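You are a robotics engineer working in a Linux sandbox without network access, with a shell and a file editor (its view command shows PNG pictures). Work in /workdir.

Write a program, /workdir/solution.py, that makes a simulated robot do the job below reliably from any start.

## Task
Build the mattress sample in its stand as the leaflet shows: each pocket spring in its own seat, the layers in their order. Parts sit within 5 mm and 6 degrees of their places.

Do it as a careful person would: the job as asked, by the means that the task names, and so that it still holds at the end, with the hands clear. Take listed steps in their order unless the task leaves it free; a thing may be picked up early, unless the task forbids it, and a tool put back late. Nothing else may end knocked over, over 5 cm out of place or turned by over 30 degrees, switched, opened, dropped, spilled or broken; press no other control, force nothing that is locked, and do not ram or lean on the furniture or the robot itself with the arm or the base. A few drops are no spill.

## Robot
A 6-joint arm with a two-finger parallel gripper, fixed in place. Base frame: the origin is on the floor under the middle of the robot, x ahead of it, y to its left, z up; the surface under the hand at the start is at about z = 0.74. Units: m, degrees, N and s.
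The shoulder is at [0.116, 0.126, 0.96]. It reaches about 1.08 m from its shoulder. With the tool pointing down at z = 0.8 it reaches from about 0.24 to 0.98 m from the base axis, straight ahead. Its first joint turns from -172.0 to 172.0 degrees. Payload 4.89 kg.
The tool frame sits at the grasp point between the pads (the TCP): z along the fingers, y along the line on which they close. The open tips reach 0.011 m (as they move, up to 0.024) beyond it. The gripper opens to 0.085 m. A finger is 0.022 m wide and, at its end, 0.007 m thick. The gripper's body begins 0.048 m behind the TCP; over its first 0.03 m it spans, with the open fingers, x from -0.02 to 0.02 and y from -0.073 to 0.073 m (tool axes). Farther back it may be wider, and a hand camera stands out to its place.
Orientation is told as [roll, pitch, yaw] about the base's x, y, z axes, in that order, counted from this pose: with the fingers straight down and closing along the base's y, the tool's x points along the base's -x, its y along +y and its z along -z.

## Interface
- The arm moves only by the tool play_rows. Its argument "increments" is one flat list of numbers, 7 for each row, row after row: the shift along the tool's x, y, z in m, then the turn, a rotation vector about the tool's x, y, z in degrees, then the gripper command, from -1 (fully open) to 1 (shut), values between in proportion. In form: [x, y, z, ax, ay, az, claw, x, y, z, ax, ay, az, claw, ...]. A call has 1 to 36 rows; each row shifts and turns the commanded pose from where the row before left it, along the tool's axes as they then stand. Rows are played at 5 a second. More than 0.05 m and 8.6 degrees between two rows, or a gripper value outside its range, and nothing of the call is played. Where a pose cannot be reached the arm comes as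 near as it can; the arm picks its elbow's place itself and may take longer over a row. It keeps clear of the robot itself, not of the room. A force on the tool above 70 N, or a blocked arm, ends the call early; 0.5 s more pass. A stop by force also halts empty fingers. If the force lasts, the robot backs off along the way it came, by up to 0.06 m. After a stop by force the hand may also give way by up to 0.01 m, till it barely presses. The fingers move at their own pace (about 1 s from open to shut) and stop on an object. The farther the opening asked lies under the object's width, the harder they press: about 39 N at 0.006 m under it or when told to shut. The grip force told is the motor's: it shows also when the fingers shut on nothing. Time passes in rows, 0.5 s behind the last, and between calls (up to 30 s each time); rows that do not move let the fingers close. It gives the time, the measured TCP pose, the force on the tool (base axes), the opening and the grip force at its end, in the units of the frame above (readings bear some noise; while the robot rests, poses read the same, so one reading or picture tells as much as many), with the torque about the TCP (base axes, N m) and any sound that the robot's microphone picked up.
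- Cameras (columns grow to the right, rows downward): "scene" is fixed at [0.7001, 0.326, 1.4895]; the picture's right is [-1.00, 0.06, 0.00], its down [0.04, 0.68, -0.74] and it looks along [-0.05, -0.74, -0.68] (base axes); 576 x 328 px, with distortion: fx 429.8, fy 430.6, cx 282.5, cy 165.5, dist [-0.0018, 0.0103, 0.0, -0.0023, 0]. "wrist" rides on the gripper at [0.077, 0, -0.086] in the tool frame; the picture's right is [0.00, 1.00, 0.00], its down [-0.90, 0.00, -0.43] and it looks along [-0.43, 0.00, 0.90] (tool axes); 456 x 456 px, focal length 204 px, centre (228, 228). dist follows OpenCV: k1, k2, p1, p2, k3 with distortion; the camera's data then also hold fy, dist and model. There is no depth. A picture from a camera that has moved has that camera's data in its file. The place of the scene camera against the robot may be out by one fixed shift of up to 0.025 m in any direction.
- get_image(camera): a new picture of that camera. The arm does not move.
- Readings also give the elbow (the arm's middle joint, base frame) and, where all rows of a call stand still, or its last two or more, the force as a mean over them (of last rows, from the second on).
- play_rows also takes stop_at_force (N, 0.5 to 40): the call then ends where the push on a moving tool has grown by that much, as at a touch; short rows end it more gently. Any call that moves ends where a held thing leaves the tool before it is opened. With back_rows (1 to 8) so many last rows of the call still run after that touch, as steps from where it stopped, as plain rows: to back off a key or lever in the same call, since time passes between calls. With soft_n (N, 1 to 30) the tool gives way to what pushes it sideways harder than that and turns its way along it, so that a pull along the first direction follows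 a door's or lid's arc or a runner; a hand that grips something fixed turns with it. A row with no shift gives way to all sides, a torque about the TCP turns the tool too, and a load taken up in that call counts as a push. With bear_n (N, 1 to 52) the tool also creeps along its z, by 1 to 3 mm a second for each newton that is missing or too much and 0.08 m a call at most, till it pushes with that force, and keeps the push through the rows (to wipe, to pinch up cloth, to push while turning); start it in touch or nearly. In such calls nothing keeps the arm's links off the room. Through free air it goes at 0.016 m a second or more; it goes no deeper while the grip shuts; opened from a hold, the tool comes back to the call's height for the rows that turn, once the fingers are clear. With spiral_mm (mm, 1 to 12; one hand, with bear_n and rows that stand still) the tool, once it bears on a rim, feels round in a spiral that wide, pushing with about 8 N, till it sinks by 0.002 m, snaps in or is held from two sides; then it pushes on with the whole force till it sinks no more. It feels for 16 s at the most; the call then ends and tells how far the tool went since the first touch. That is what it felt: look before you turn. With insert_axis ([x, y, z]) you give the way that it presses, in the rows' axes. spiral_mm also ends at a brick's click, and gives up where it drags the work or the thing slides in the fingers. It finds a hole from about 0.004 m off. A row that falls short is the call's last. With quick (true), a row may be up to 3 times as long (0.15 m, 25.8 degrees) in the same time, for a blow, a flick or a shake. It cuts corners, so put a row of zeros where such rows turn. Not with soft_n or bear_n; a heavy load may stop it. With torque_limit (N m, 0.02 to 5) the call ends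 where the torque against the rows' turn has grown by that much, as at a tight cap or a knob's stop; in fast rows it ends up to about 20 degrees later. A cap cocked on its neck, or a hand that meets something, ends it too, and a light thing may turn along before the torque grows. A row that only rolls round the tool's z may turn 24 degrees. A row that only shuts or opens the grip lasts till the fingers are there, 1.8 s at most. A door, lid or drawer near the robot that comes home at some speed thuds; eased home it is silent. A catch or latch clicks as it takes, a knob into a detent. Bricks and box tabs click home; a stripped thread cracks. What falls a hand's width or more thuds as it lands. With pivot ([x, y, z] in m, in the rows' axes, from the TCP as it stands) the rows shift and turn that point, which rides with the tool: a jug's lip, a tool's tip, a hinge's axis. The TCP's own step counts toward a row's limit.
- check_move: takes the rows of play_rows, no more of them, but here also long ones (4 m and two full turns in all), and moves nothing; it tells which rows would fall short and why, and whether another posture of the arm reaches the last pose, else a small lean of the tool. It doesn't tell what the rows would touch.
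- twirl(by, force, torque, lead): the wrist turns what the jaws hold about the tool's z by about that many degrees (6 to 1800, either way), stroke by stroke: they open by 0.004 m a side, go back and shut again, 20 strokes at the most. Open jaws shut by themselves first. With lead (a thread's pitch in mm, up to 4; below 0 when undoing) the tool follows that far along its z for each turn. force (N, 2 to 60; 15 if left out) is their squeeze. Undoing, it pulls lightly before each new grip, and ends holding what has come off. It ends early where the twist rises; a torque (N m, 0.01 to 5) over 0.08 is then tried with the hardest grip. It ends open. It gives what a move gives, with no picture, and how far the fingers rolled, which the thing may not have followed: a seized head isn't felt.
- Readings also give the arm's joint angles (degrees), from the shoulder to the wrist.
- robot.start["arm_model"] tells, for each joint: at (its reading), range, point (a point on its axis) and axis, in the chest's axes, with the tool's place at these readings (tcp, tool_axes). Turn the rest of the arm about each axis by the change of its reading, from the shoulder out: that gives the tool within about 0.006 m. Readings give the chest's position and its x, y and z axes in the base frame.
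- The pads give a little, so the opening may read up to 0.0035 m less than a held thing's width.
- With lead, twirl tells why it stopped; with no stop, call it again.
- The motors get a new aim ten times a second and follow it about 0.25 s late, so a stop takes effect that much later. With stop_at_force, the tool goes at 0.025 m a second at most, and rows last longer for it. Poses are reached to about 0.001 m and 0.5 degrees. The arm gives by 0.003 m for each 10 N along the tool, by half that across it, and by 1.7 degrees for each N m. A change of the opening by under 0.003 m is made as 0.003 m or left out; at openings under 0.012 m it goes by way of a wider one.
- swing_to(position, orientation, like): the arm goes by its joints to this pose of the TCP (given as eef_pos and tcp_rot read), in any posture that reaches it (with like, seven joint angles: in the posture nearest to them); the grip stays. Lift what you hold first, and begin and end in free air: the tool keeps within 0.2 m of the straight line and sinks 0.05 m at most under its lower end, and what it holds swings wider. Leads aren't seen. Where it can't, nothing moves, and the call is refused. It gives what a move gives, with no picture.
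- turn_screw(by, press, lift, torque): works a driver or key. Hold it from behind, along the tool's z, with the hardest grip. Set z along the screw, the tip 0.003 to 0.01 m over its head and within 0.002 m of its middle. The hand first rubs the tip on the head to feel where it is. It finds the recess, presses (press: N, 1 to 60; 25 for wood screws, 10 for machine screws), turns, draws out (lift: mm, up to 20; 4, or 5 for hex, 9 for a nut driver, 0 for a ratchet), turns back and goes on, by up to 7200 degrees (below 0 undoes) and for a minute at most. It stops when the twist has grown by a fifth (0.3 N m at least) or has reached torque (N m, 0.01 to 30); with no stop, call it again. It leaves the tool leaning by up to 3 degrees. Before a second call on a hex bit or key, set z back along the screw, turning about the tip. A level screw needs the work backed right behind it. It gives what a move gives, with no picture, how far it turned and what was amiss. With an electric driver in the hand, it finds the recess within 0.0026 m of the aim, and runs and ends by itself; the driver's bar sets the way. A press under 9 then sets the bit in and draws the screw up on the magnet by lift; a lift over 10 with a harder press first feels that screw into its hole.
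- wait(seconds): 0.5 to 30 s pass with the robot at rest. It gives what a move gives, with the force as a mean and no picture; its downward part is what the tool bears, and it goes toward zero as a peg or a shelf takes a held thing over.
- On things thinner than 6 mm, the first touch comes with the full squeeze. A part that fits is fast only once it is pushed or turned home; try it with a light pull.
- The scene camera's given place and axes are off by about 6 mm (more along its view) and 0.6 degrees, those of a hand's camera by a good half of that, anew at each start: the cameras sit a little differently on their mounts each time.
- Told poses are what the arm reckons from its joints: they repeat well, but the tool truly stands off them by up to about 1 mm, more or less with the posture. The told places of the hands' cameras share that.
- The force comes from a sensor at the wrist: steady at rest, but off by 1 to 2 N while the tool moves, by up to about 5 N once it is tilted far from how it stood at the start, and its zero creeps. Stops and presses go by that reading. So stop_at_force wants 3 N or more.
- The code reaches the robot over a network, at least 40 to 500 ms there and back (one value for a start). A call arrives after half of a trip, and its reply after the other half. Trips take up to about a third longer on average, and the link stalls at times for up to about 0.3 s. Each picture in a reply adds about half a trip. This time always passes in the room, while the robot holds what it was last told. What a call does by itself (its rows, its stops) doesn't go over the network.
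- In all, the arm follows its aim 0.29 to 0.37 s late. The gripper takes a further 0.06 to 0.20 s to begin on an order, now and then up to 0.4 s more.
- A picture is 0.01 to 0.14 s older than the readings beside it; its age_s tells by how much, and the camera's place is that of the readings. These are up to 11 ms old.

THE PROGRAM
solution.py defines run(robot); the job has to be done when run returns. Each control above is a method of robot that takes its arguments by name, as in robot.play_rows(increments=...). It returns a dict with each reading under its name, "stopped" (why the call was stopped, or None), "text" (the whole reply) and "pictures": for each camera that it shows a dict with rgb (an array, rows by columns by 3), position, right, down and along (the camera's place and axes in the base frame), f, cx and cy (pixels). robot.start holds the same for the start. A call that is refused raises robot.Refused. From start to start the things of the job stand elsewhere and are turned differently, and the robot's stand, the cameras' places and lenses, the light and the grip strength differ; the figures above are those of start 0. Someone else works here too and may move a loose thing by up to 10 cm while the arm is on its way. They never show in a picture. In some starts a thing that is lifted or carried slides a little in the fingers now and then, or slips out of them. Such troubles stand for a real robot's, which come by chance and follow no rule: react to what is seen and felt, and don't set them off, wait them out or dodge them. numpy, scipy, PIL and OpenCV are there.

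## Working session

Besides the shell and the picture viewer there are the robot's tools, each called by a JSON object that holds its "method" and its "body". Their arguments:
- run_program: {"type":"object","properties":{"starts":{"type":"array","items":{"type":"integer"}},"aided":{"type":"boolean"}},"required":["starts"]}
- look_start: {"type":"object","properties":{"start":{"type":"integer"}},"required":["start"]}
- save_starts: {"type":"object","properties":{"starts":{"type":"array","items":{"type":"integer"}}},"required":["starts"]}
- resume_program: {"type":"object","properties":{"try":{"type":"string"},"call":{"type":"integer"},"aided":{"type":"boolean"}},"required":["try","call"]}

Start 0 reads:
time: 0.0
eef_pos: [0.5778, -0.0811, 1.0572]
tcp_rot: [0.0, 0.0, 0.0]
ft_force: [0.0, 0.0, 0.0]
ft_torque: [0.0, 0.0, 0.0]
width: 0.0852
grasp_force: 0.0
joint angles: [-23.7, 3.2, 0.0, 99.3, 102.5, 90.0, -23.8]
elbow: [0.0849, -0.0029, 1.3841]
chest position: [-0.0001, 0.0001, 0.96]
chest axes: [[1.0, 0.0004, 0.0], [-0.0004, 1.0, 0.0], [0.0, 0.0, 1.0]]
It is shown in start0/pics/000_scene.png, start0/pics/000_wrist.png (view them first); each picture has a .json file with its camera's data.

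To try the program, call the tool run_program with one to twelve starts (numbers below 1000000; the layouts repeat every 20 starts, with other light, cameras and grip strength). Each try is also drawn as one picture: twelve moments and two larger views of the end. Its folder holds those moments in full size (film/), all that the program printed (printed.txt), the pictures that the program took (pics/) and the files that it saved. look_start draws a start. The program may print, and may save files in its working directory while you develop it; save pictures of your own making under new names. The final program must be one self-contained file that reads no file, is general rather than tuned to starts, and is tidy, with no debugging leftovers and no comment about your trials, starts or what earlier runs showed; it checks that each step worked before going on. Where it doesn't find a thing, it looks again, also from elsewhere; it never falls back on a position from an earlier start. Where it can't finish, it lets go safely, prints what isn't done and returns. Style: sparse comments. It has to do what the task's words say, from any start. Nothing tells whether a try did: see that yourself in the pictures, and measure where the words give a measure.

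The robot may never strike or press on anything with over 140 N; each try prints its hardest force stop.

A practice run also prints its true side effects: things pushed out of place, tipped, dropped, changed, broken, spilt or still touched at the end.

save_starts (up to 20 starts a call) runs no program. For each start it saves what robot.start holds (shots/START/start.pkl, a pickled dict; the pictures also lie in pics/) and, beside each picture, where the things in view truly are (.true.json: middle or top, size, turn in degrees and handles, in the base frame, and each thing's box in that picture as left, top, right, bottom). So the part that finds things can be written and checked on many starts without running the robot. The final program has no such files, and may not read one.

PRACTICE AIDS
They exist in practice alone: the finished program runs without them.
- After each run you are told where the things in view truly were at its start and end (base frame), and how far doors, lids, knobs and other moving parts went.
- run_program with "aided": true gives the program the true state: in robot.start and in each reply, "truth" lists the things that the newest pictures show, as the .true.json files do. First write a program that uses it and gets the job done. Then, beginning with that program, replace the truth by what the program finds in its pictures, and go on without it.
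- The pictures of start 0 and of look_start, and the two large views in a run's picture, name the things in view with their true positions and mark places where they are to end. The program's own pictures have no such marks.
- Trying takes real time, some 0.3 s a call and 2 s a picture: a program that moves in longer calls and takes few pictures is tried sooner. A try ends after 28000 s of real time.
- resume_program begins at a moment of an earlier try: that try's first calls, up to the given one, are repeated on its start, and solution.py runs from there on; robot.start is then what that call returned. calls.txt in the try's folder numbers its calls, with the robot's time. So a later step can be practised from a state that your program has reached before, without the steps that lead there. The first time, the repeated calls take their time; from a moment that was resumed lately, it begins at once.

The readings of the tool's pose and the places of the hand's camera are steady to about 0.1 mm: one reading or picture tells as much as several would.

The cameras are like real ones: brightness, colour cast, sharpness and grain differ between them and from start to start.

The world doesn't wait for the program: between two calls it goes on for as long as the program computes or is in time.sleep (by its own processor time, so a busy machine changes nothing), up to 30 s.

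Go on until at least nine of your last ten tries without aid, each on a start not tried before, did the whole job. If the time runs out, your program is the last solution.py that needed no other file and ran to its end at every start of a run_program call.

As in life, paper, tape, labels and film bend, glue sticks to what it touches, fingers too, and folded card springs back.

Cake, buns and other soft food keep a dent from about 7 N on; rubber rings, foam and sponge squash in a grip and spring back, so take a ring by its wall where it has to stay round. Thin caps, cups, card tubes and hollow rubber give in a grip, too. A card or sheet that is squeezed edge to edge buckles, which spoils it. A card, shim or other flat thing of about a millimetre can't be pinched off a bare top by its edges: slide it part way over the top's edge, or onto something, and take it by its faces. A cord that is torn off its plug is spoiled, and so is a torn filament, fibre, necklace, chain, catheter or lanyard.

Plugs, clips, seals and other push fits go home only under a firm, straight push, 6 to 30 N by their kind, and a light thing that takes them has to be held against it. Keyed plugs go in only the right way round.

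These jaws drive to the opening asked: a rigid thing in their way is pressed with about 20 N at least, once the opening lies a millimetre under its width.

```bash
cd /workdir; ls -laR . | head -50; cat start0/pics/*.json; nproc; python3 -c "import cv2, scipy, numpy; print(cv2.__version__, scipy.__version__, numpy.__version__)"
```

```text
.:
total 16
drwxr-xr-x  4 agent agent 4096 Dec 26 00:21 .
drwxr-xr-x 22 root  root  4096 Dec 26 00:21 ..
drwxr-xr-x  2 agent agent 4096 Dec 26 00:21 pics
drwxr-xr-x  3 agent agent 4096 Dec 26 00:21 start0

./pics:
total 8
drwxr-xr-x 2 agent agent 4096 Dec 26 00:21 .
drwxr-xr-x 4 agent agent 4096 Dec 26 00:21 ..

./start0:
total 12
drwxr-xr-x 3 agent agent 4096 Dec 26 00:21 .
drwxr-xr-x 4 agent agent 4096 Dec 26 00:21 ..
drwxr-xr-x 2 agent agent 4096 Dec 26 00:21 pics

./start0/pics:
total 560
drwxr-xr-x 2 agent agent   4096 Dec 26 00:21 .
drwxr-xr-x 3 agent agent   4096 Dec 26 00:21 ..
-rw-r--r-- 1 agent agent    273 Jan  1  1970 000_scene.json
-rw-r--r-- 1 agent agent 265586 Jan  1  1970 000_scene.png
-rw-r--r-- 1 agent agent    197 Jan  1  1970 000_wrist.json
-rw-r--r-- 1 agent agent 288320 Jan  1  1970 000_wrist.png
{"position": [0.7001, 0.326, 1.4895], "right": [-0.9981, 0.0616, 0.0], "down": [0.0417, 0.6752, -0.7365], "along": [-0.0454, -0.7351, -0.6765], "f": 429.8, "cx": 282.5, "cy": 165.5, "fy": 430.6, "dist": [-0.0018, 0.0103, 0.0, -0.0023, 0], "model": "radial", "age_s": 0.099}{"position": [0.5011, -0.0818, 1.1436], "right": [-0.0017, 1.0, -0.0003], "down": [0.9025, 0.0016, 0.4307], "along": [0.4307, 0.0005, -0.9025], "f": 204.2, "cx": 228.0, "cy": 228.0, "age_s": 0.031}2
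4.12.0 1.16.1 2.3.5
```

View /workdir/start0/pics/000_scene.png

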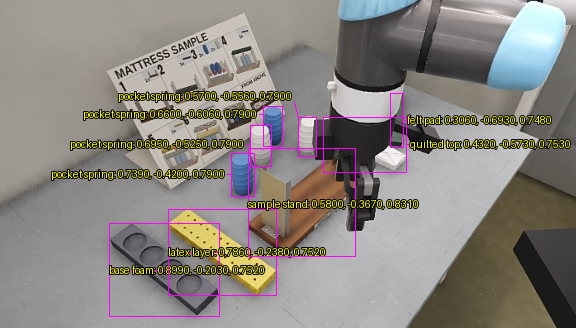

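View /workdir/start0/pics/000_wrist.png

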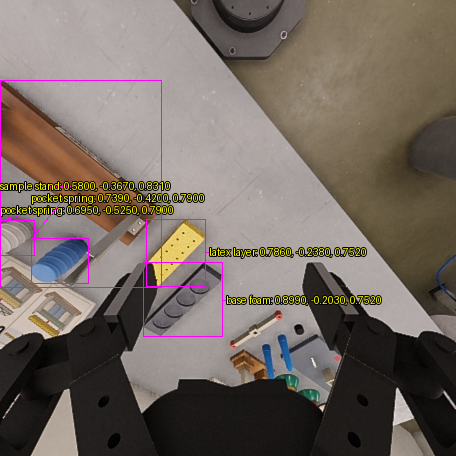

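{"method": "save_starts", "body": {"starts": [0,1,2,3,4,5,6,7,8,9,10,11,12,13,14,15,16,17,18,19]}}

```text
shots/0: start.pkl, pics/000_scene.true.json, pics/000_wrist.true.json
shots/1: start.pkl, pics/000_scene.true.json, pics/000_wrist.true.json
shots/2: start.pkl, pics/000_scene.true.json, pics/000_wrist.true.json
shots/3: start.pkl, pics/000_scene.true.json, pics/000_wrist.true.json
shots/4: start.pkl, pics/000_scene.true.json, pics/000_wrist.true.json
shots/5: start.pkl, pics/000_scene.true.json, pics/000_wrist.true.json
shots/6: start.pkl, pics/000_scene.true.json, pics/000_wrist.true.json
shots/7: start.pkl, pics/000_scene.true.json, pics/000_wrist.true.json
shots/8: start.pkl, pics/000_scene.true.json, pics/000_wrist.true.json
shots/9: start.pkl, pics/000_scene.true.json, pics/000_wrist.true.json
shots/10: start.pkl, pics/000_scene.true.json, pics/000_wrist.true.json
shots/11: start.pkl, pics/000_scene.true.json, pics/000_wrist.true.json
shots/12: start.pkl, pics/000_scene.true.json, pics/000_wrist.true.json
shots/13: start.pkl, pics/000_scene.true.json, pics/000_wrist.true.json
shots/14: start.pkl, pics/000_scene.true.json, pics/000_wrist.true.json
shots/15: start.pkl, pics/000_scene.true.json, pics/000_wrist.true.json
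shots/16: start.pkl, pics/000_scene.true.json, pics/000_wrist.true.json
shots/17: start.pkl, pics/000_scene.true.json, pics/000_wrist.true.json
shots/18: start.pkl, pics/000_scene.true.json, pics/000_wrist.true.json
shots/19: start.pkl, pics/000_scene.true.json, pics/000_wrist.true.json
```

```bash
cd /workdir; ls -R shots/0; cat shots/0/pics/*.true.json; python3 -c "
import pickle
d=pickle.load(open('shots/0/start.pkl','rb'))
for k,v in d.items():
    if k!='pictures': print(k, v)
    else:
        for c,p in v.items(): print(c, {a:(b if a!='rgb' else b.shape) for a,b in p.items()})
"
python3 -c "
import cv2, numpy as np
ims=[cv2.imread(f'shots/{i}/pics/000_scene.png') for i in range(20)]
print([i.shape for i in ims])
for j in range(2):
  rows=[np.hstack(ims[j*9+3*r:j*9+3*r+3]) for r in range(3)]
  cv2.imwrite(f'pics/m{j}.png',np.vstack(rows))
"
```

```text
shots/0:
pics
start.pkl

shots/0/pics:
000_scene.json
000_scene.png
000_scene.true.json
000_wrist.json
000_wrist.png
000_wrist.true.json
{"time_s": 0.0, "things": [{"name": "base foam", "centre": [0.899, -0.203, 0.752], "size": [0.256, 0.056, 0.024], "yaw": 139.0, "tilt": 0, "foot_top_z": [0.74, 0.764], "box": [109, 223, 219, 316]}, {"name": "pocket spring", "centre": [0.695, -0.525, 0.79], "size": [0.051, 0.051, 0.1], "yaw": -47.0, "tilt": 0, "foot_top_z": [0.74, 0.84], "box": [250, 125, 271, 166]}, {"name": "pocket spring", "centre": [0.739, -0.42, 0.79], "size": [0.051, 0.051, 0.1], "yaw": 4.0, "tilt": 0, "foot_top_z": [0.74, 0.84], "box": [231, 153, 254, 196]}, {"name": "pocket spring", "centre": [0.66, -0.606, 0.79], "size": [0.051, 0.051, 0.1], "yaw": 107.0, "tilt": 0, "foot_top_z": [0.74, 0.84], "box": [263, 106, 282, 146]}, {"name": "pocket spring", "centre": [0.57, -0.556, 0.79], "size": [0.051, 0.051, 0.1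], "yaw": 158.0, "tilt": 0, "foot_top_z": [0.74, 0.84], "box": [298, 117, 316, 156]}, {"name": "felt pad", "centre": [0.306, -0.693, 0.748], "size": [0.256, 0.056, 0.016], "yaw": 74.0, "tilt": 0, "foot_top_z": [0.74, 0.756], "box": [390, 93, 403, 147]}, {"name": "latex layer", "centre": [0.786, -0.238, 0.752], "size": [0.256, 0.056, 0.024], "yaw": -42.0, "tilt": 0, "foot_top_z": [0.74, 0.764], "box": [168, 209, 276, 295]}, {"name": "quilted top", "centre": [0.432, -0.573, 0.753], "size": [0.256, 0.056, 0.026], "yaw": -44.0, "tilt": 0, "foot_top_z": [0.74, 0.766], "box": [323, 117, 406, 172]}, {"name": "sample stand", "centre": [0.58, -0.367, 0.831], "size": [0.31, 0.11, 0.182], "yaw": -135.0, "tilt": 0, "foot_top_z": [0.74, 0.922], "box": [248, 148, 355, 256]}]}{"time_s": 0.0, "things": [{"name": "base foam", "centre": [0.899, -0.203, 0.752], "size": [0.256, 0.056, 0.024], "yaw": 139.0, "tilt": 0, "foot_top_z": [0.74, 0.764], "box": [143, 262, 222, 336]}, {"name": "pocket spring", "centre": [0.695, -0.525, 0.79], "size": [0.051, 0.051, 0.1], "yaw": -47.0, "tilt": 0, "foot_top_z": [0.74, 0.84], "box": [0, 220, 34, 255]}, {"name": "pocket spring", "centre": [0.739, -0.42, 0.79], "size": [0.051, 0.051, 0.1], "yaw": 4.0, "tilt": 0, "foot_top_z": [0.74, 0.84], "box": [31, 238, 88, 283]}, {"name": "pocket spring", "centre": [0.66, -0.606, 0.79], "size": [0.051, 0.051, 0.1], "yaw": 107.0, "tilt": 0, "foot_top_z": [0.74, 0.84]}, {"name": "pocket spring", "centre": [0.57, -0.556, 0.79], "size": [0.051, 0.051, 0.1], "yaw": 158.0, "tilt": 0, "foot_top_z": [0.74, 0.84]}, {"name": "felt pad", "centre": [0.306, -0.693, 0.748], "size": [0.256, 0.056, 0.016], "yaw": 74.0, "tilt": 0, "foot_top_z": [0.74, 0.756]}, {"name": "latex layer", "centre": [0.786, -0.238, 0.752], "size": [0.256, 0.056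, 0.024], "yaw": -42.0, "tilt": 0, "foot_top_z": [0.74, 0.764], "box": [146, 219, 205, 286]}, {"name": "quilted top", "centre": [0.432, -0.573, 0.753], "size": [0.256, 0.056, 0.026], "yaw": -44.0, "tilt": 0, "foot_top_z": [0.74, 0.766]}, {"name": "sample stand", "centre": [0.58, -0.367, 0.831], "size": [0.31, 0.11, 0.182], "yaw": -135.0, "tilt": 0, "foot_top_z": [0.74, 0.922], "box": [0, 80, 161, 287]}]}stopped None
text time: 0.0
eef_pos: [0.5778, -0.0811, 1.0572]
tcp_rot: [0.0, 0.0, 0.0]
ft_force: [0.0, 0.0, 0.0]
ft_torque: [0.0, 0.0, 0.0]
width: 0.0852
grasp_force: 0.0
joint angles: [-23.7, 3.2, 0.0, 99.3, 102.5, 90.0, -23.8]
elbow: [0.0849, -0.0029, 1.3841]
chest position: [-0.0001, 0.0001, 0.96]
chest axes: [[1.0, 0.0004, 0.0], [-0.0004, 1.0, 0.0], [0.0, 0.0, 1.0]]
time 0.0
eef_pos [0.5778, -0.0811, 1.0572]
tcp_rot [0.0, 0.0, 0.0]
ft_force [0.0, 0.0, 0.0]
ft_torque [0.0, 0.0, 0.0]
width 0.0852
grasp_force 0.0
joint angles [-23.7, 3.2, 0.0, 99.3, 102.5, 90.0, -23.8]
elbow [0.0849, -0.0029, 1.3841]
chest position [-0.0001, 0.0001, 0.96]
chest axes [[1.0, 0.0004, 0.0], [-0.0004, 1.0, 0.0], [0.0, 0.0, 1.0]]
scene {'position': array([0.7001, 0.326 , 1.4895]), 'right': array([-0.9981,  0.0616,  0.    ]), 'down': array([ 0.0417,  0.6752, -0.7365]), 'along': array([-0.0454, -0.7351, -0.6765]), 'f': 429.8, 'cx': 282.5, 'cy': 165.5, 'fy': 430.6, 'dist': array([-0.0018,  0.0103,  0.    , -0.0023,  0.    ]), 'model': 'radial', 'age_s': 0.099, 'rgb': (328, 576, 3)}
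wrist {'position': array([ 0.5011, -0.0818,  1.1436]), 'right': array([-1.7e-03,  1.0e+00, -3.0e-04]), 'down': array([0.9025, 0.0016, 0.4307]), 'along': array([ 4.307e-01,  5.000e-04, -9.025e-01]), 'f': 204.2, 'cx': 228.0, 'cy': 228.0, 'age_s': 0.031, 'rgb': (456, 456, 3)}
arm_model {'at': [-23.75, 3.23, 0.0, 99.29, 102.53, 89.99, -23.77], 'range': [[-170.0, 170.0], [-95.0, 112.0], [0.0, 0.0], [2.0, 164.0], [-66.0, 273.0], [-170.0, 170.0], [-175.0, 175.0]], 'point': [[0.06, 0.0, 0.0], [0.1156, 0.1263, 0.0], [0.1156, 0.1263, 0.0], [0.0847, -0.0032, 0.4243], [0.435, -0.1574, 0.3394], [0.4862, -0.0411, 0.3394], [0.5777, -0.0814, 0.2394]], 'axis': [[0.0, 0.0, 1.0], [0.4027, 0.9153, 0.0], [0.0, 0.0, 0.0], [0.4027, 0.9153, 0.0], [-0.4027, -0.9153, 0.0], [-0.9153, 0.4027, -0.0002], [0.0002, 0.0001, -1.0]], 'slides': [False, False, False, False, False, False, False], 'tcp': [0.5778, -0.0813, 0.0973], 'tool_axes': [[-1.0, -0.0005, -0.0002], [-0.0005, 1.0, 0.0001], [0.0002, 0.0001, -1.0]]}
[(328, 576, 3), (328, 576, 3), (328, 576, 3), (328, 576, 3), (328, 576, 3), (328, 576, 3), (328, 576, 3), (328, 576, 3), (328, 576, 3), (328, 576, 3), (328, 576, 3), (328, 576, 3), (328, 576, 3), (328, 576, 3), (328, 576, 3), (328, 576, 3), (328, 576, 3), (328, 576, 3), (328, 576, 3), (328, 576, 3)]
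```

View /workdir/pics/m0.png

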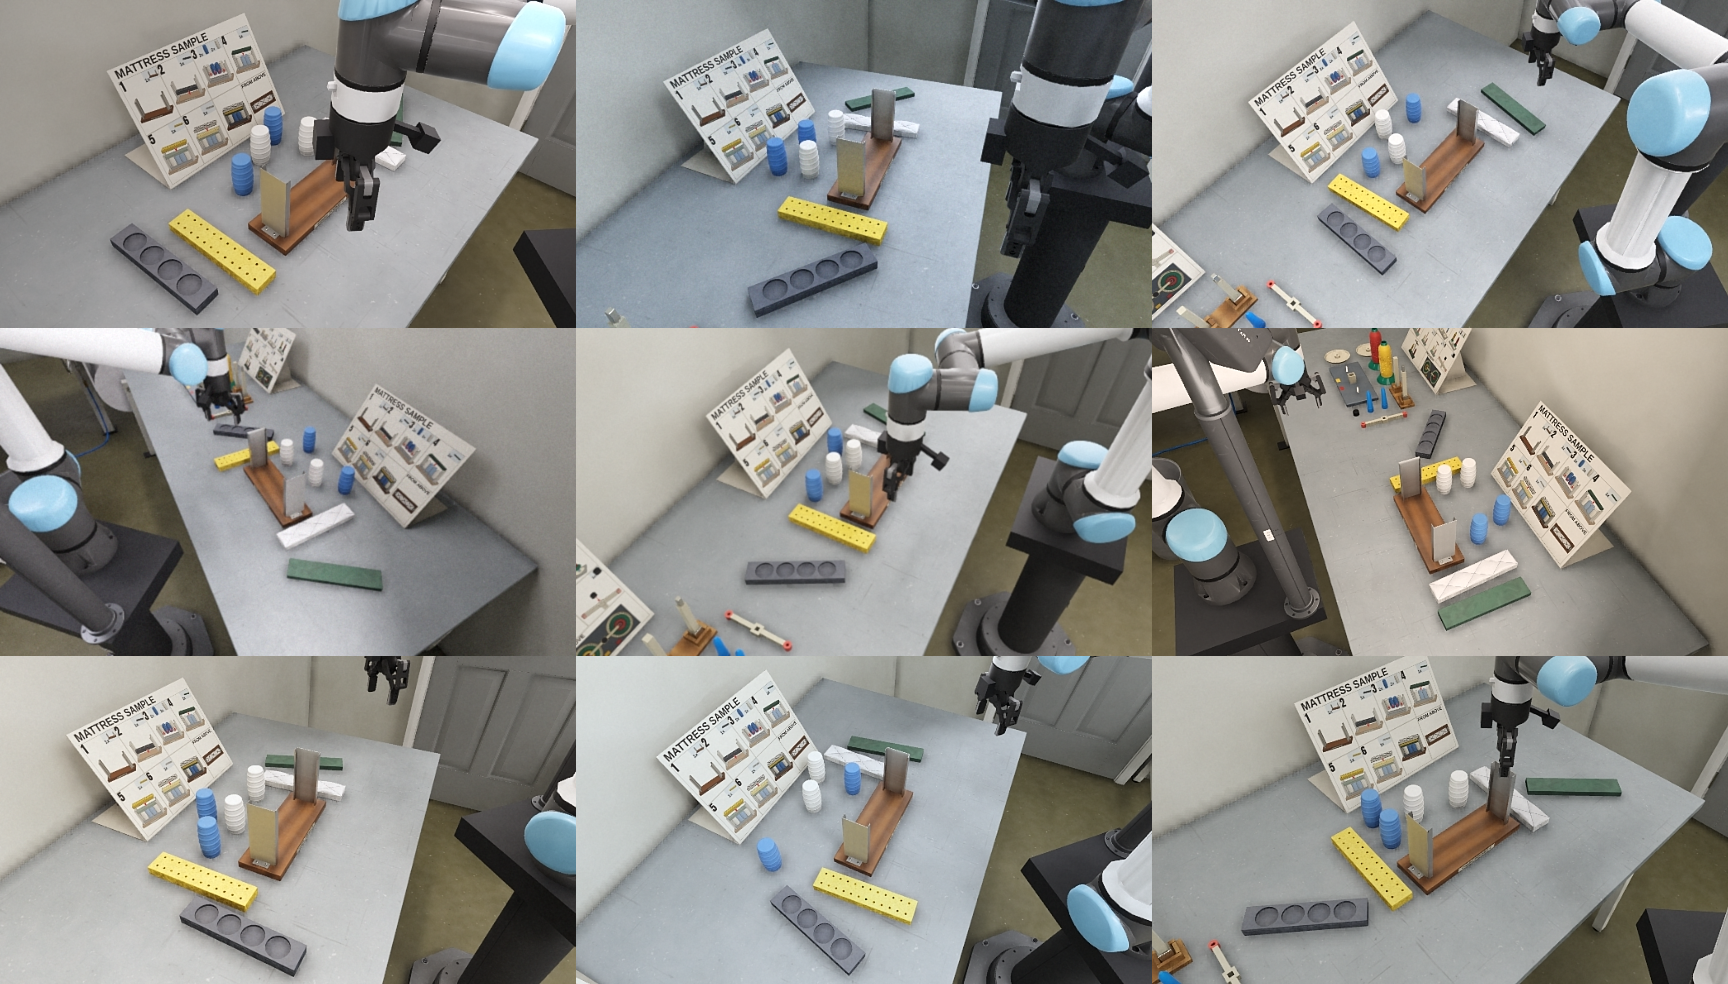

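View /workdir/pics/m1.png

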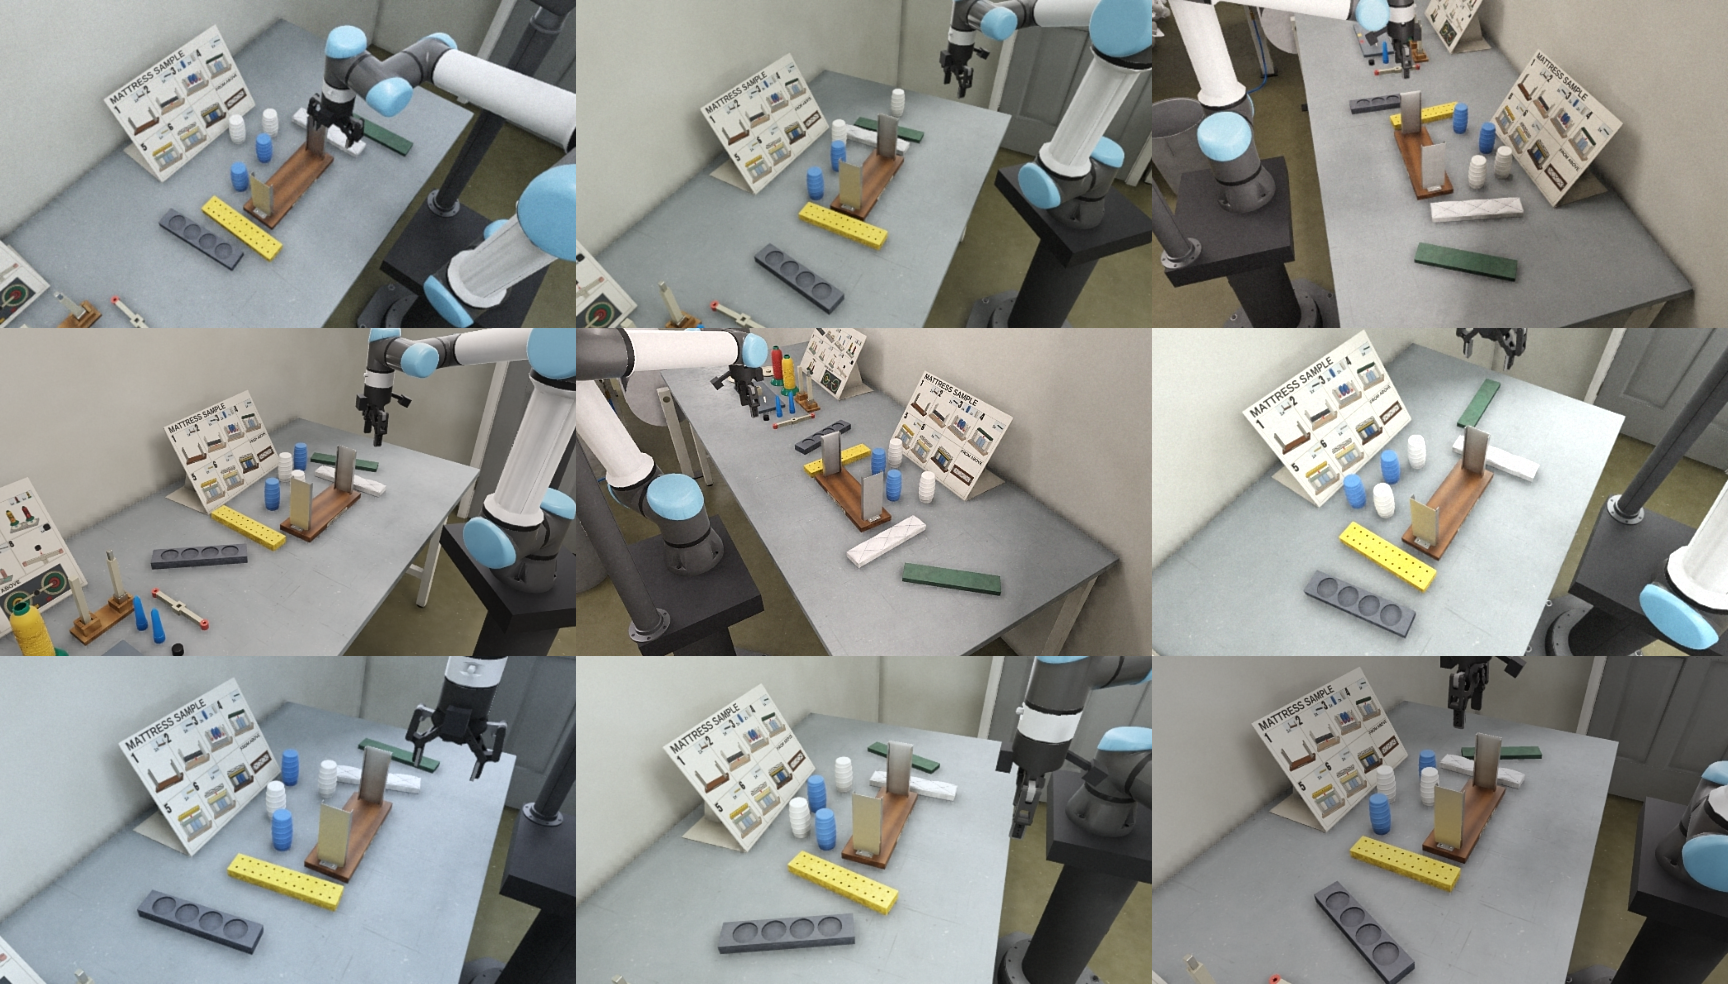

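```bash
cd /workdir; python3 -c "
import json,pickle,numpy as np
for i in range(20):
    d=pickle.load(open(f'shots/{i}/start.pkl','rb'))
    t=json.load(open(f'shots/{i}/pics/000_scene.true.json'))['things']
    s=[x for x in t if x['name']=='sample stand'][0]
    a=np.radians(s['yaw']);R=np.array([[np.cos(a),np.sin(a)],[-np.sin(a),np.cos(a)]])
    print(i,'eef',d['eef_pos'],d['tcp_rot'],'chest',d['chest position'],'stand',s['centre'],s['yaw'],s['size'],s['foot_top_z'], 'cam', d['pictures']['scene']['position'], d['pictures']['wrist']['f'])
    print('    ',' | '.join('%s %s r%.2f %d'%(x['name'][:4],np.round(R@(np.array(x['centre'][:2])-s['centre'][:2]),2),np.hypot(*x['centre'][:2]),(x['yaw']-s['yaw'])%360) for x in t if x is not s))
"
python3 -c "
import cv2
im=cv2.imread('shots/14/pics/000_scene.png')
cv2.imwrite('pics/z.png',cv2.resize(im[0:280,60:400],None,fx=4,fy=4,interpolation=cv2.INTER_CUBIC))"
```

```text
0 eef [0.5778, -0.0811, 1.0572] [0.0, 0.0, 0.0] chest [-0.0001, 0.0001, 0.96] stand [0.58, -0.367, 0.831] -135.0 [0.31, 0.11, 0.182] [0.74, 0.922] cam [0.7001 0.326  1.4895] 204.2
     base [-0.34  0.11] r0.92 274 | pock [0.03 0.19] r0.87 88 | pock [-0.07  0.15] r0.85 139 | pock [0.11 0.23] r0.90 242 | pock [0.14 0.13] r0.80 293 | felt [0.42 0.04] r0.76 209 | late [-0.24  0.05] r0.82 93 | quil [0.25 0.04] r0.72 91Traceback (most recent call last):
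  File "<string>", line 6, in <module>
    s=[x for x in t if x['name']=='sample stand'][0]
      ~~~~~~~~~~~~~~~~~~~~~~~~~~~~~~~~~~~~~~~~~~~^^^
IndexError: list index out of range
```

View /workdir/pics/z.png

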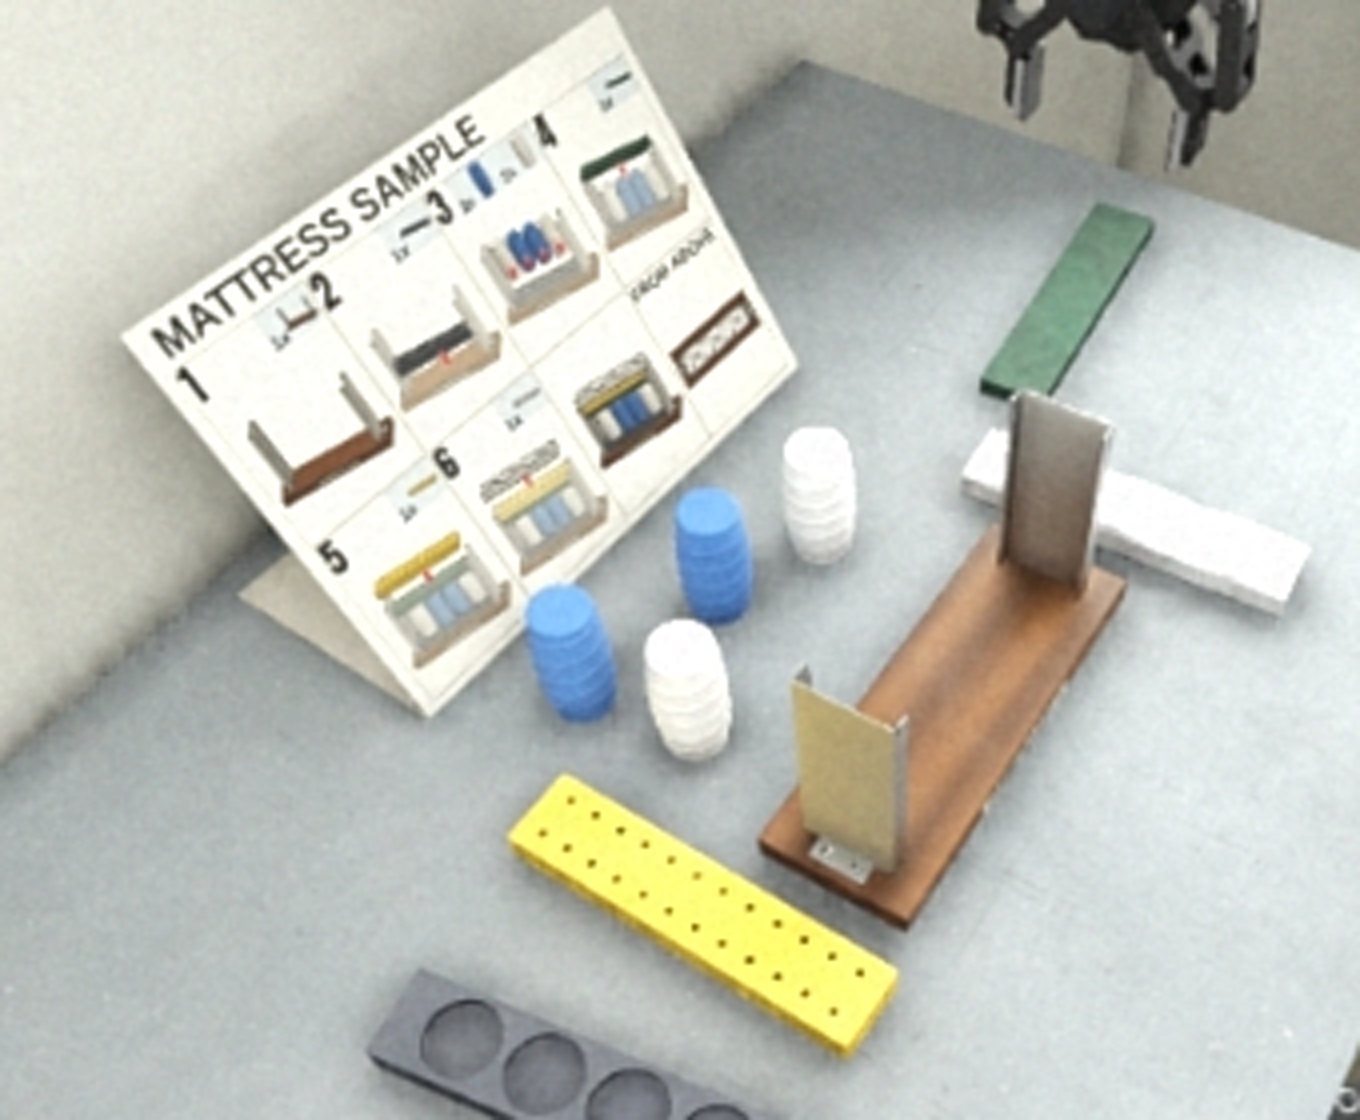

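```bash
cd /workdir; python3 -c "
import json,pickle,numpy as np
for i in range(20):
    d=pickle.load(open(f'shots/{i}/start.pkl','rb'))
    t=json.load(open(f'shots/{i}/pics/000_scene.true.json'))['things']
    t2=json.load(open(f'shots/{i}/pics/000_wrist.true.json'))['things']
    ss=[x for x in t+t2 if x['name']=='sample stand']
    if not ss:
        print(i,t,t2);continue
    s=ss[0]
    a=np.radians(s['yaw']);R=np.array([[np.cos(a),np.sin(a)],[-np.sin(a),np.cos(a)]])
    print(i,'eef',d['eef_pos'],d['tcp_rot'],'chest',d['chest position'],'stand',s['centre'],s['yaw'],s['size'],s['foot_top_z'], 'cam', d['pictures']['scene']['position'], d['pictures']['wrist']['f'])
    print('    ',' | '.join('%s %s r%.2f %d'%(x['name'][:4],np.round(R@(np.array(x['centre'][:2])-s['centre'][:2]),2),np.hypot(*x['centre'][:2]),(x['yaw']-s['yaw'])%360) for x in t if x is not s))
" | cut -c1-900 | head -60
```

```text
0 eef [0.5778, -0.0811, 1.0572] [0.0, 0.0, 0.0] chest [-0.0001, 0.0001, 0.96] stand [0.58, -0.367, 0.831] -135.0 [0.31, 0.11, 0.182] [0.74, 0.922] cam [0.7001 0.326  1.4895] 204.2
     base [-0.34  0.11] r0.92 274 | pock [0.03 0.19] r0.87 88 | pock [-0.07  0.15] r0.85 139 | pock [0.11 0.23] r0.90 242 | pock [0.14 0.13] r0.80 293 | felt [0.42 0.04] r0.76 209 | late [-0.24  0.05] r0.82 93 | quil [0.25 0.04] r0.72 91
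1 [{'name': 'base foam', 'centre': [0.551, 0.531, 0.752], 'size': [0.256, 0.056, 0.024], 'yaw': 46.0, 'tilt': 0, 'foot_top_z': [0.74, 0.764], 'box': [172, 242, 301, 318]}, {'name': 'pocket spring', 'centre': [0.71, 0.224, 0.79], 'size': [0.051, 0.051, 0.1], 'yaw': 116.0, 'tilt': 0, 'foot_top_z': [0.74, 0.84], 'box': [223, 140, 243, 180]}, {'name': 'pocket spring', 'centre': [0.797, 0.24, 0.79], 'size': [0.051, 0.051, 0.1], 'yaw': 85.0, 'tilt': 0, 'foot_top_z': [0.74, 0.84], 'box': [190, 137, 211, 176]}, {'name': 'pocket spring', 'centre': [0.762, 0.13, 0.79], 'size': [0.051, 0.051, 0.1], 'yaw': 92.0, 'tilt': 0, 'foot_top_z': [0.74, 0.84], 'box': [221, 119, 240, 146]}, {'name': 'pocket spring', 'centre': [0.705, 0.051, 0.79], 'size': [0.051, 0.051, 0.1], 'yaw': 176.0, 'tilt': 0, 'foot_top_z': [0.74, 0.84], 'box': [251, 110, 268, 146]}, {'name': 'felt pad', 'centre': [0.659, -0.246, 0.748]
2 eef [0.2366, -0.5278, 1.0299] [0.0, 0.0, 0.0] chest [0.0001, -0.0, 0.9599] stand [0.509, -0.438, 0.831] -135.0 [0.31, 0.11, 0.182] [0.74, 0.922] cam [0.6374 0.3244 1.8718] 204.2
     base [-0.33  0.05] r0.81 86 | pock [-0.05  0.14] r0.81 226 | pock [-0.13  0.16] r0.85 328 | pock [0.11 0.2 ] r0.87 17 | pock [0.   0.23] r0.90 62 | felt [ 0.35 -0.04] r0.69 76 | late [-0.23  0.1 ] r0.82 94 | quil [0.23 0.  ] r0.70 88
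3 eef [0.4909, -0.2343, 0.9952] [0.0, 0.0, 0.0] chest [-0.0001, -0.0001, 0.9601] stand [0.474, -0.403, 0.831] -135.0 [0.31, 0.11, 0.182] [0.74, 0.922] cam [-0.2217 -0.6441  1.5011] 204.2
     base [-0.38  0.04] r0.79 230 | pock [-0.12  0.11] r0.75 95 | pock [-0.15  0.23] r0.87 325 | pock [0.11 0.22] r0.84 6 | pock [0.03 0.15] r0.77 213 | felt [ 0.36 -0.01] r0.69 232 | late [-0.22 -0.01] r0.67 89 | quil [0.2  0.04] r0.68 91
4 eef [0.4188, 0.3227, 1.033] [0.0, 0.1, 0.0] chest [-0.0002, -0.0, 0.9599] stand [0.57, 0.1, 0.831] -90.0 [0.31, 0.11, 0.182] [0.74, 0.922] cam [0.1793 1.0034 1.7473] 204.2
     base [-0.38  0.06] r0.79 299 | pock [-0.03  0.15] r0.73 81 | pock [-0.12  0.16] r0.76 97 | pock [0.08 0.2 ] r0.77 9 | pock [0.06 0.12] r0.69 55 | felt [0.33 0.1 ] r0.71 253 | late [-0.21  0.05] r0.69 90 | quil [0.2  0.09] r0.67 89
5 [{'name': 'base foam', 'centre': [0.458, -0.756, 0.752], 'size': [0.256, 0.056, 0.024], 'yaw': -37.0, 'tilt': 0, 'foot_top_z': [0.74, 0.764], 'box': [263, 81, 294, 131]}, {'name': 'pocket spring', 'centre': [0.181, -0.686, 0.79], 'size': [0.051, 0.051, 0.1], 'yaw': -108.0, 'tilt': 0, 'foot_top_z': [0.74, 0.84], 'box': [284, 137, 300, 166]}, {'name': 'pocket spring', 'centre': [-0.008, -0.796, 0.79], 'size': [0.051, 0.051, 0.1], 'yaw': -121.0, 'tilt': 0, 'foot_top_z': [0.74, 0.84], 'box': [341, 166, 359, 198]}, {'name': 'pocket spring', 'centre': [-0.045, -0.698, 0.79], 'size': [0.051, 0.051, 0.1], 'yaw': 18.0, 'tilt': 0, 'foot_top_z': [0.74, 0.84], 'box': [318, 185, 336, 217]}, {'name': 'pocket spring', 'centre': [0.178, -0.772, 0.79], 'size': [0.051, 0.051, 0.1], 'yaw': -11.0, 'tilt': 0, 'foot_top_z': [0.74, 0.84], 'box': [308, 130, 324, 160]}, {'name': 'felt pad', 'centre': [-0.247, 
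6 eef [0.3019, -0.4508, 1.0482] [0.0, 0.0, 0.0] chest [-0.0002, -0.0001, 0.9598] stand [0.58, -0.367, 0.831] -135.0 [0.31, 0.11, 0.182] [0.74, 0.922] cam [0.8519 0.3073 1.3849] 204.2
     base [-0.31 -0.04] r0.78 88 | pock [-0.04  0.13] r0.82 304 | pock [-0.14  0.14] r0.86 353 | pock [-0.04  0.21] r0.90 5 | pock [0.11 0.15] r0.82 178 | felt [0.35 0.09] r0.79 110 | late [-0.23  0.1 ] r0.86 89 | quil [0.22 0.04] r0.72 274
7 eef [0.159, -0.5148, 1.0009] [0.0, 0.0, 0.1] chest [-0.0001, 0.0002, 0.96] stand [0.474, -0.474, 0.831] -135.0 [0.31, 0.11, 0.182] [0.74, 0.922] cam [0.7039 0.0674 1.5654] 204.2
     base [-0.33  0.  ] r0.75 75 | pock [-0.01  0.2 ] r0.87 290 | pock [0.1  0.12] r0.80 123 | pock [-0.23  0.2 ] r0.90 39 | pock [0.09 0.25] r0.92 150 | felt [0.31 0.1 ] r0.83 100 | late [-0.21 -0.06] r0.64 94 | quil [0.21 0.14] r0.84 88
8 eef [0.4681, -0.4329, 0.9973] [0.0, 0.0, 0.1] chest [-0.0, 0.0, 0.9599] stand [0.545, -0.403, 0.831] -135.0 [0.31, 0.11, 0.182] [0.74, 0.922] cam [0.568  0.3154 1.583 ] 204.2
     base [-0.38  0.07] r0.88 144 | pock [0.1  0.12] r0.79 89 | pock [-0.12  0.12] r0.82 212 | pock [-0.11  0.21] r0.91 108 | pock [-0.02  0.15] r0.83 249 | felt [ 0.38 -0.05] r0.68 138 | late [-0.21  0.09] r0.82 88 | quil [0.21 0.04] r0.72 84 | leaf [0.06 0.38] r1.05 2
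9 eef [0.071, -0.4629, 1.038] [0.0, -0.1, -0.2] chest [0.0002, 0.0001, 0.9599] stand [0.1, -0.57, 0.831] 180.0 [0.31, 0.11, 0.182] [0.74, 0.922] cam [ 0.6903 -0.1171  1.8985] 204.2
     base [-0.3   0.08] r0.77 96 | pock [0.04 0.24] r0.81 282 | pock [-0.1   0.11] r0.71 162 | pock [0.03 0.12] r0.70 195 | pock [0.12 0.17] r0.74 162 | felt [ 0.33 -0.09] r0.53 272 | late [-0.21  0.02] r0.66 90 | quil [0.23 0.02] r0.61 91
10 eef [0.2552, -0.3938, 1.0056] [0.0, 0.0, 0.0] chest [-0.0002, -0.0001, 0.96] stand [0.544, -0.332, 0.831] -135.0 [0.31, 0.11, 0.182] [0.74, 0.922] cam [0.9038 0.6321 1.6682] 204.2
     base [-0.4   0.01] r0.83 259 | pock [0.13 0.18] r0.80 333 | pock [-0.12  0.12] r0.79 217 | pock [0.03 0.13] r0.76 82 | pock [0.42 0.08] r0.75 324 | felt [0.3  0.07] r0.70 94 | late [-0.2  -0.01] r0.70 90 | quil [0.21 0.09] r0.71 90
11 eef [0.5406, 0.1473, 1.0327] [0.1, 0.1, 0.0] chest [0.0, -0.0001, 0.9599] stand [0.57, 0.05, 0.831] -90.0 [0.31, 0.11, 0.182] [0.74, 0.922] cam [ 0.2952 -0.9605  1.6962] 204.2
     base [-0.34 -0.04] r0.65 89 | pock [0.12 0.22] r0.80 284 | pock [-0.13  0.17] r0.76 38 | pock [-0.    0.22] r0.79 86 | pock [0.14 0.13] r0.71 320 | felt [0.4  0.01] r0.67 241 | late [-0.22  0.08] r0.71 95 | quil [0.24 0.1 ] r0.69 79
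12 eef [0.3521, -0.3666, 1.02] [0.1, 0.0, 0.1] chest [0.0002, 0.0, 0.9601] stand [0.474, -0.403, 0.831] -135.0 [0.31, 0.11, 0.182] [0.74, 0.922] cam [0.7748 0.74   1.5489] 204.2
     base [-0.4   0.14] r0.89 313 | pock [0.1  0.22] r0.85 327 | pock [-0.07  0.15] r0.78 349 | pock [0.2  0.23] r0.86 103 | pock [0.02 0.12] r0.74 304 | felt [0.34 0.12] r0.79 108 | late [-0.21  0.13] r0.80 87 | quil [0.22 0.03] r0.67 272
13 eef [0.3538, 0.2909, 1.0241] [0.1, 0.0, 0.0] chest [-0.0, 0.0001, 0.9599] stand [0.57, 0.05, 0.831] -90.0 [0.31, 0.11, 0.182] [0.74, 0.922] cam [ 0.0085 -0.9276  1.6737] 204.2
     base [-0.38  0.1 ] r0.79 288 | pock [-0.09  0.24] r0.82 22 | pock [-0.07  0.15] r0.73 59 | pock [0.06 0.12] r0.69 258 | pock [0.13 0.21] r0.78 64 | felt [0.44 0.06] r0.74 228 | late [-0.21  0.07] r0.69 94 | quil [ 0.23 -0.01] r0.59 97
14 eef [-0.0588, -0.5811, 1.104] [0.0, 0.0, 0.0] chest [0.0001, 0.0001, 0.9601] stand [0.1, -0.57, 0.831] 180.0 [0.31, 0.11, 0.182] [0.74, 0.922] cam [ 0.621  -0.3042  1.5893] 204.2
     base [-0.34  0.04] r0.76 98 | pock [-0.1   0.14] r0.74 345 | pock [0.   0.19] r0.77 342 | pock [-0.12  0.23] r0.82 196 | pock [0.09 0.16] r0.73 287 | felt [0.42 0.12] r0.76 5 | late [-0.21  0.06] r0.70 89 | quil [ 0.22 -0.03] r0.55 93
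15 eef [0.2601, -0.3887, 1.066] [0.0, 0.1, -0.2] chest [-0.0001, -0.0, 0.9601] stand [0.15, -0.57, 0.831] 180.0 [0.31, 0.11, 0.182] [0.74, 0.922] cam [ 0.9112 -0.323   1.4653] 204.2
     base [-0.4   0.17] r0.92 279 | pock [-0.02  0.21] r0.79 335 | pock [-0.12  0.13] r0.75 44 | pock [0.13 0.25] r0.82 292 | pock [0.13 0.13] r0.70 280 | felt [0.42 0.01] r0.64 84 | late [-0.22  0.07] r0.74 96 | quil [0.25 0.03] r0.61 104
16 eef [0.2742, 0.356, 1.0003] [0.0, 0.1, 0.0] chest [-0.0002, 0.0, 0.96] stand [0.57, 0.15, 0.831] -90.0 [0.31, 0.11, 0.182] [0.74, 0.922] cam [0.3356 0.9451 1.4131] 204.2
     base [-0.4   0.07] r0.84 296 | pock [-0.1   0.19] r0.80 289 | pock [-0.12  0.11] r0.73 160 | pock [0.01 0.2 ] r0.78 110 | pock [0.13 0.17] r0.74 176 | felt [0.37 0.05] r0.66 253 | late [-0.23  0.02] r0.70 261 | quil [ 0.2  -0.03] r0.55 91
17 eef [0.554, 0.0796, 1.072] [0.0, 0.0, -0.1] chest [0.0001, -0.0, 0.9601] stand [0.57, 0.0, 0.831] -90.0 [0.31, 0.11, 0.182] [0.74, 0.922] cam [0.2964 0.7728 1.4092] 204.2
     base [-0.41  0.06] r0.75 247 | pock [0.03 0.12] r0.69 341 | pock [-0.13  0.18] r0.76 156 | pock [0.11 0.17] r0.75 282 | pock [-0.01  0.23] r0.80 240 | felt [0.36 0.02] r0.69 117 | late [-0.22  0.07] r0.68 90 | quil [0.22 0.04] r0.65 88
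18 [{'name': 'base foam', 'centre': [0.765, -0.2, 0.752], 'size': [0.256, 0.056, 0.024], 'yaw': 133.0, 'tilt': 0, 'foot_top_z': [0.74, 0.764], 'box': [170, 216, 267, 311]}, {'name': 'pocket spring', 'centre': [0.616, -0.426, 0.79], 'size': [0.051, 0.051, 0.1], 'yaw': -44.0, 'tilt': 0, 'foot_top_z': [0.74, 0.84], 'box': [273, 151, 295, 192]}, {'name': 'pocket spring', 'centre': [0.721, -0.44, 0.79], 'size': [0.051, 0.051, 0.1], 'yaw': 59.0, 'tilt': 0, 'foot_top_z': [0.74, 0.84], 'box': [230, 148, 252, 189]}, {'name': 'pocket spring', 'centre': [0.514, -0.526, 0.79], 'size': [0.051, 0.051, 0.1], 'yaw': -49.0, 'tilt': 0, 'foot_top_z': [0.74, 0.84], 'box': [312, 126, 333, 165]}, {'name': 'pocket spring', 'centre': [0.566, -0.594, 0.79], 'size': [0.051, 0.051, 0.1], 'yaw': 84.0, 'tilt': 0, 'foot_top_z': [0.74, 0.84], 'box': [292, 110, 311, 148]}, {'name': 'felt pad', 'centre': [0.495, -0.669,
19 [{'name': 'base foam', 'centre': [0.818, -0.233, 0.752], 'size': [0.256, 0.056, 0.024], 'yaw': -52.0, 'tilt': 0, 'foot_top_z': [0.74, 0.764], 'box': [147, 244, 263, 316]}, {'name': 'pocket spring', 'centre': [0.571, -0.564, 0.79], 'size': [0.051, 0.051, 0.1], 'yaw': -38.0, 'tilt': 0, 'foot_top_z': [0.74, 0.84], 'box': [235, 113, 254, 149]}, {'name': 'pocket spring', 'centre': [0.713, -0.502, 0.79], 'size': [0.051, 0.051, 0.1], 'yaw': 33.0, 'tilt': 0, 'foot_top_z': [0.74, 0.84], 'box': [192, 146, 216, 183]}, {'name': 'pocket spring', 'centre': [0.691, -0.585, 0.79], 'size': [0.051, 0.051, 0.1], 'yaw': -132.0, 'tilt': 0, 'foot_top_z': [0.74, 0.84], 'box': [190, 122, 211, 154]}, {'name': 'pocket spring', 'centre': [0.623, -0.633, 0.79], 'size': [0.051, 0.051, 0.1], 'yaw': 166.0, 'tilt': 0, 'foot_top_z': [0.74, 0.84], 'box': [207, 103, 227, 139]}, {'name': 'felt pad', 'centre': [0.344, -0
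```

```bash
cd /workdir; python3 -c "
import json,pickle,numpy as np
names=set()
for i in range(20):
    t=json.load(open(f'shots/{i}/pics/000_scene.true.json'))['things']
    t2=json.load(open(f'shots/{i}/pics/000_wrist.true.json'))['things']
    for x in t+t2:
        if x['name'] not in ('base foam','pocket spring','felt pad','latex layer','quilted top','sample stand'): print(i,x)
    print(i,[ (x['name'][:5]) for x in t], len(t2))
"
python3 -c "
import cv2, numpy as np
ims=[cv2.imread(f'shots/{i}/pics/000_wrist.png') for i in range(20)]
rows=[np.hstack(ims[4*r:4*r+4]) for r in range(3)]
cv2.imwrite(f'pics/w.png',np.vstack(rows))
"
```

```text
0 ['base ', 'pocke', 'pocke', 'pocke', 'pocke', 'felt ', 'latex', 'quilt', 'sampl'] 9
1 ['base ', 'pocke', 'pocke', 'pocke', 'pocke', 'felt ', 'latex', 'quilt'] 8
2 ['base ', 'pocke', 'pocke', 'pocke', 'pocke', 'felt ', 'latex', 'quilt', 'sampl'] 9
3 ['base ', 'pocke', 'pocke', 'pocke', 'pocke', 'felt ', 'latex', 'quilt', 'sampl'] 9
4 ['base ', 'pocke', 'pocke', 'pocke', 'pocke', 'felt ', 'latex', 'quilt', 'sampl'] 9
5 ['base ', 'pocke', 'pocke', 'pocke', 'pocke', 'felt ', 'latex', 'quilt'] 8
6 ['base ', 'pocke', 'pocke', 'pocke', 'pocke', 'felt ', 'latex', 'quilt', 'sampl'] 9
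7 ['base ', 'pocke', 'pocke', 'pocke', 'pocke', 'felt ', 'latex', 'quilt', 'sampl'] 9
8 {'name': 'leaflet', 'centre': [0.774, -0.716, 0.873], 'size': [0.42, 0.193, 0.265], 'yaw': -133.0, 'tilt': 0, 'foot_top_z': [0.74, 1.005], 'box': [142, -3, 306, 158]}
8 {'name': 'leaflet', 'centre': [0.774, -0.716, 0.873], 'size': [0.42, 0.193, 0.265], 'yaw': -133.0, 'tilt': 0, 'foot_top_z': [0.74, 1.005], 'box': [0, 233, 198, 456]}
8 ['base ', 'pocke', 'pocke', 'pocke', 'pocke', 'felt ', 'latex', 'quilt', 'sampl', 'leafl'] 10
9 ['base ', 'pocke', 'pocke', 'pocke', 'pocke', 'felt ', 'latex', 'quilt', 'sampl'] 9
10 ['base ', 'pocke', 'pocke', 'pocke', 'pocke', 'felt ', 'latex', 'quilt', 'sampl'] 9
11 ['base ', 'pocke', 'pocke', 'pocke', 'pocke', 'felt ', 'latex', 'quilt', 'sampl'] 9
12 ['base ', 'pocke', 'pocke', 'pocke', 'pocke', 'felt ', 'latex', 'quilt', 'sampl'] 9
13 ['base ', 'pocke', 'pocke', 'pocke', 'pocke', 'felt ', 'latex', 'quilt', 'sampl'] 9
14 ['base ', 'pocke', 'pocke', 'pocke', 'pocke', 'felt ', 'latex', 'quilt', 'sampl'] 9
15 ['base ', 'pocke', 'pocke', 'pocke', 'pocke', 'felt ', 'latex', 'quilt', 'sampl'] 9
16 ['base ', 'pocke', 'pocke', 'pocke', 'pocke', 'felt ', 'latex', 'quilt', 'sampl'] 9
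17 ['base ', 'pocke', 'pocke', 'pocke', 'pocke', 'felt ', 'latex', 'quilt', 'sampl'] 9
18 ['base ', 'pocke', 'pocke', 'pocke', 'pocke', 'felt ', 'latex', 'quilt'] 8
19 ['base ', 'pocke', 'pocke', 'pocke', 'pocke', 'felt ', 'latex', 'quilt'] 8
```

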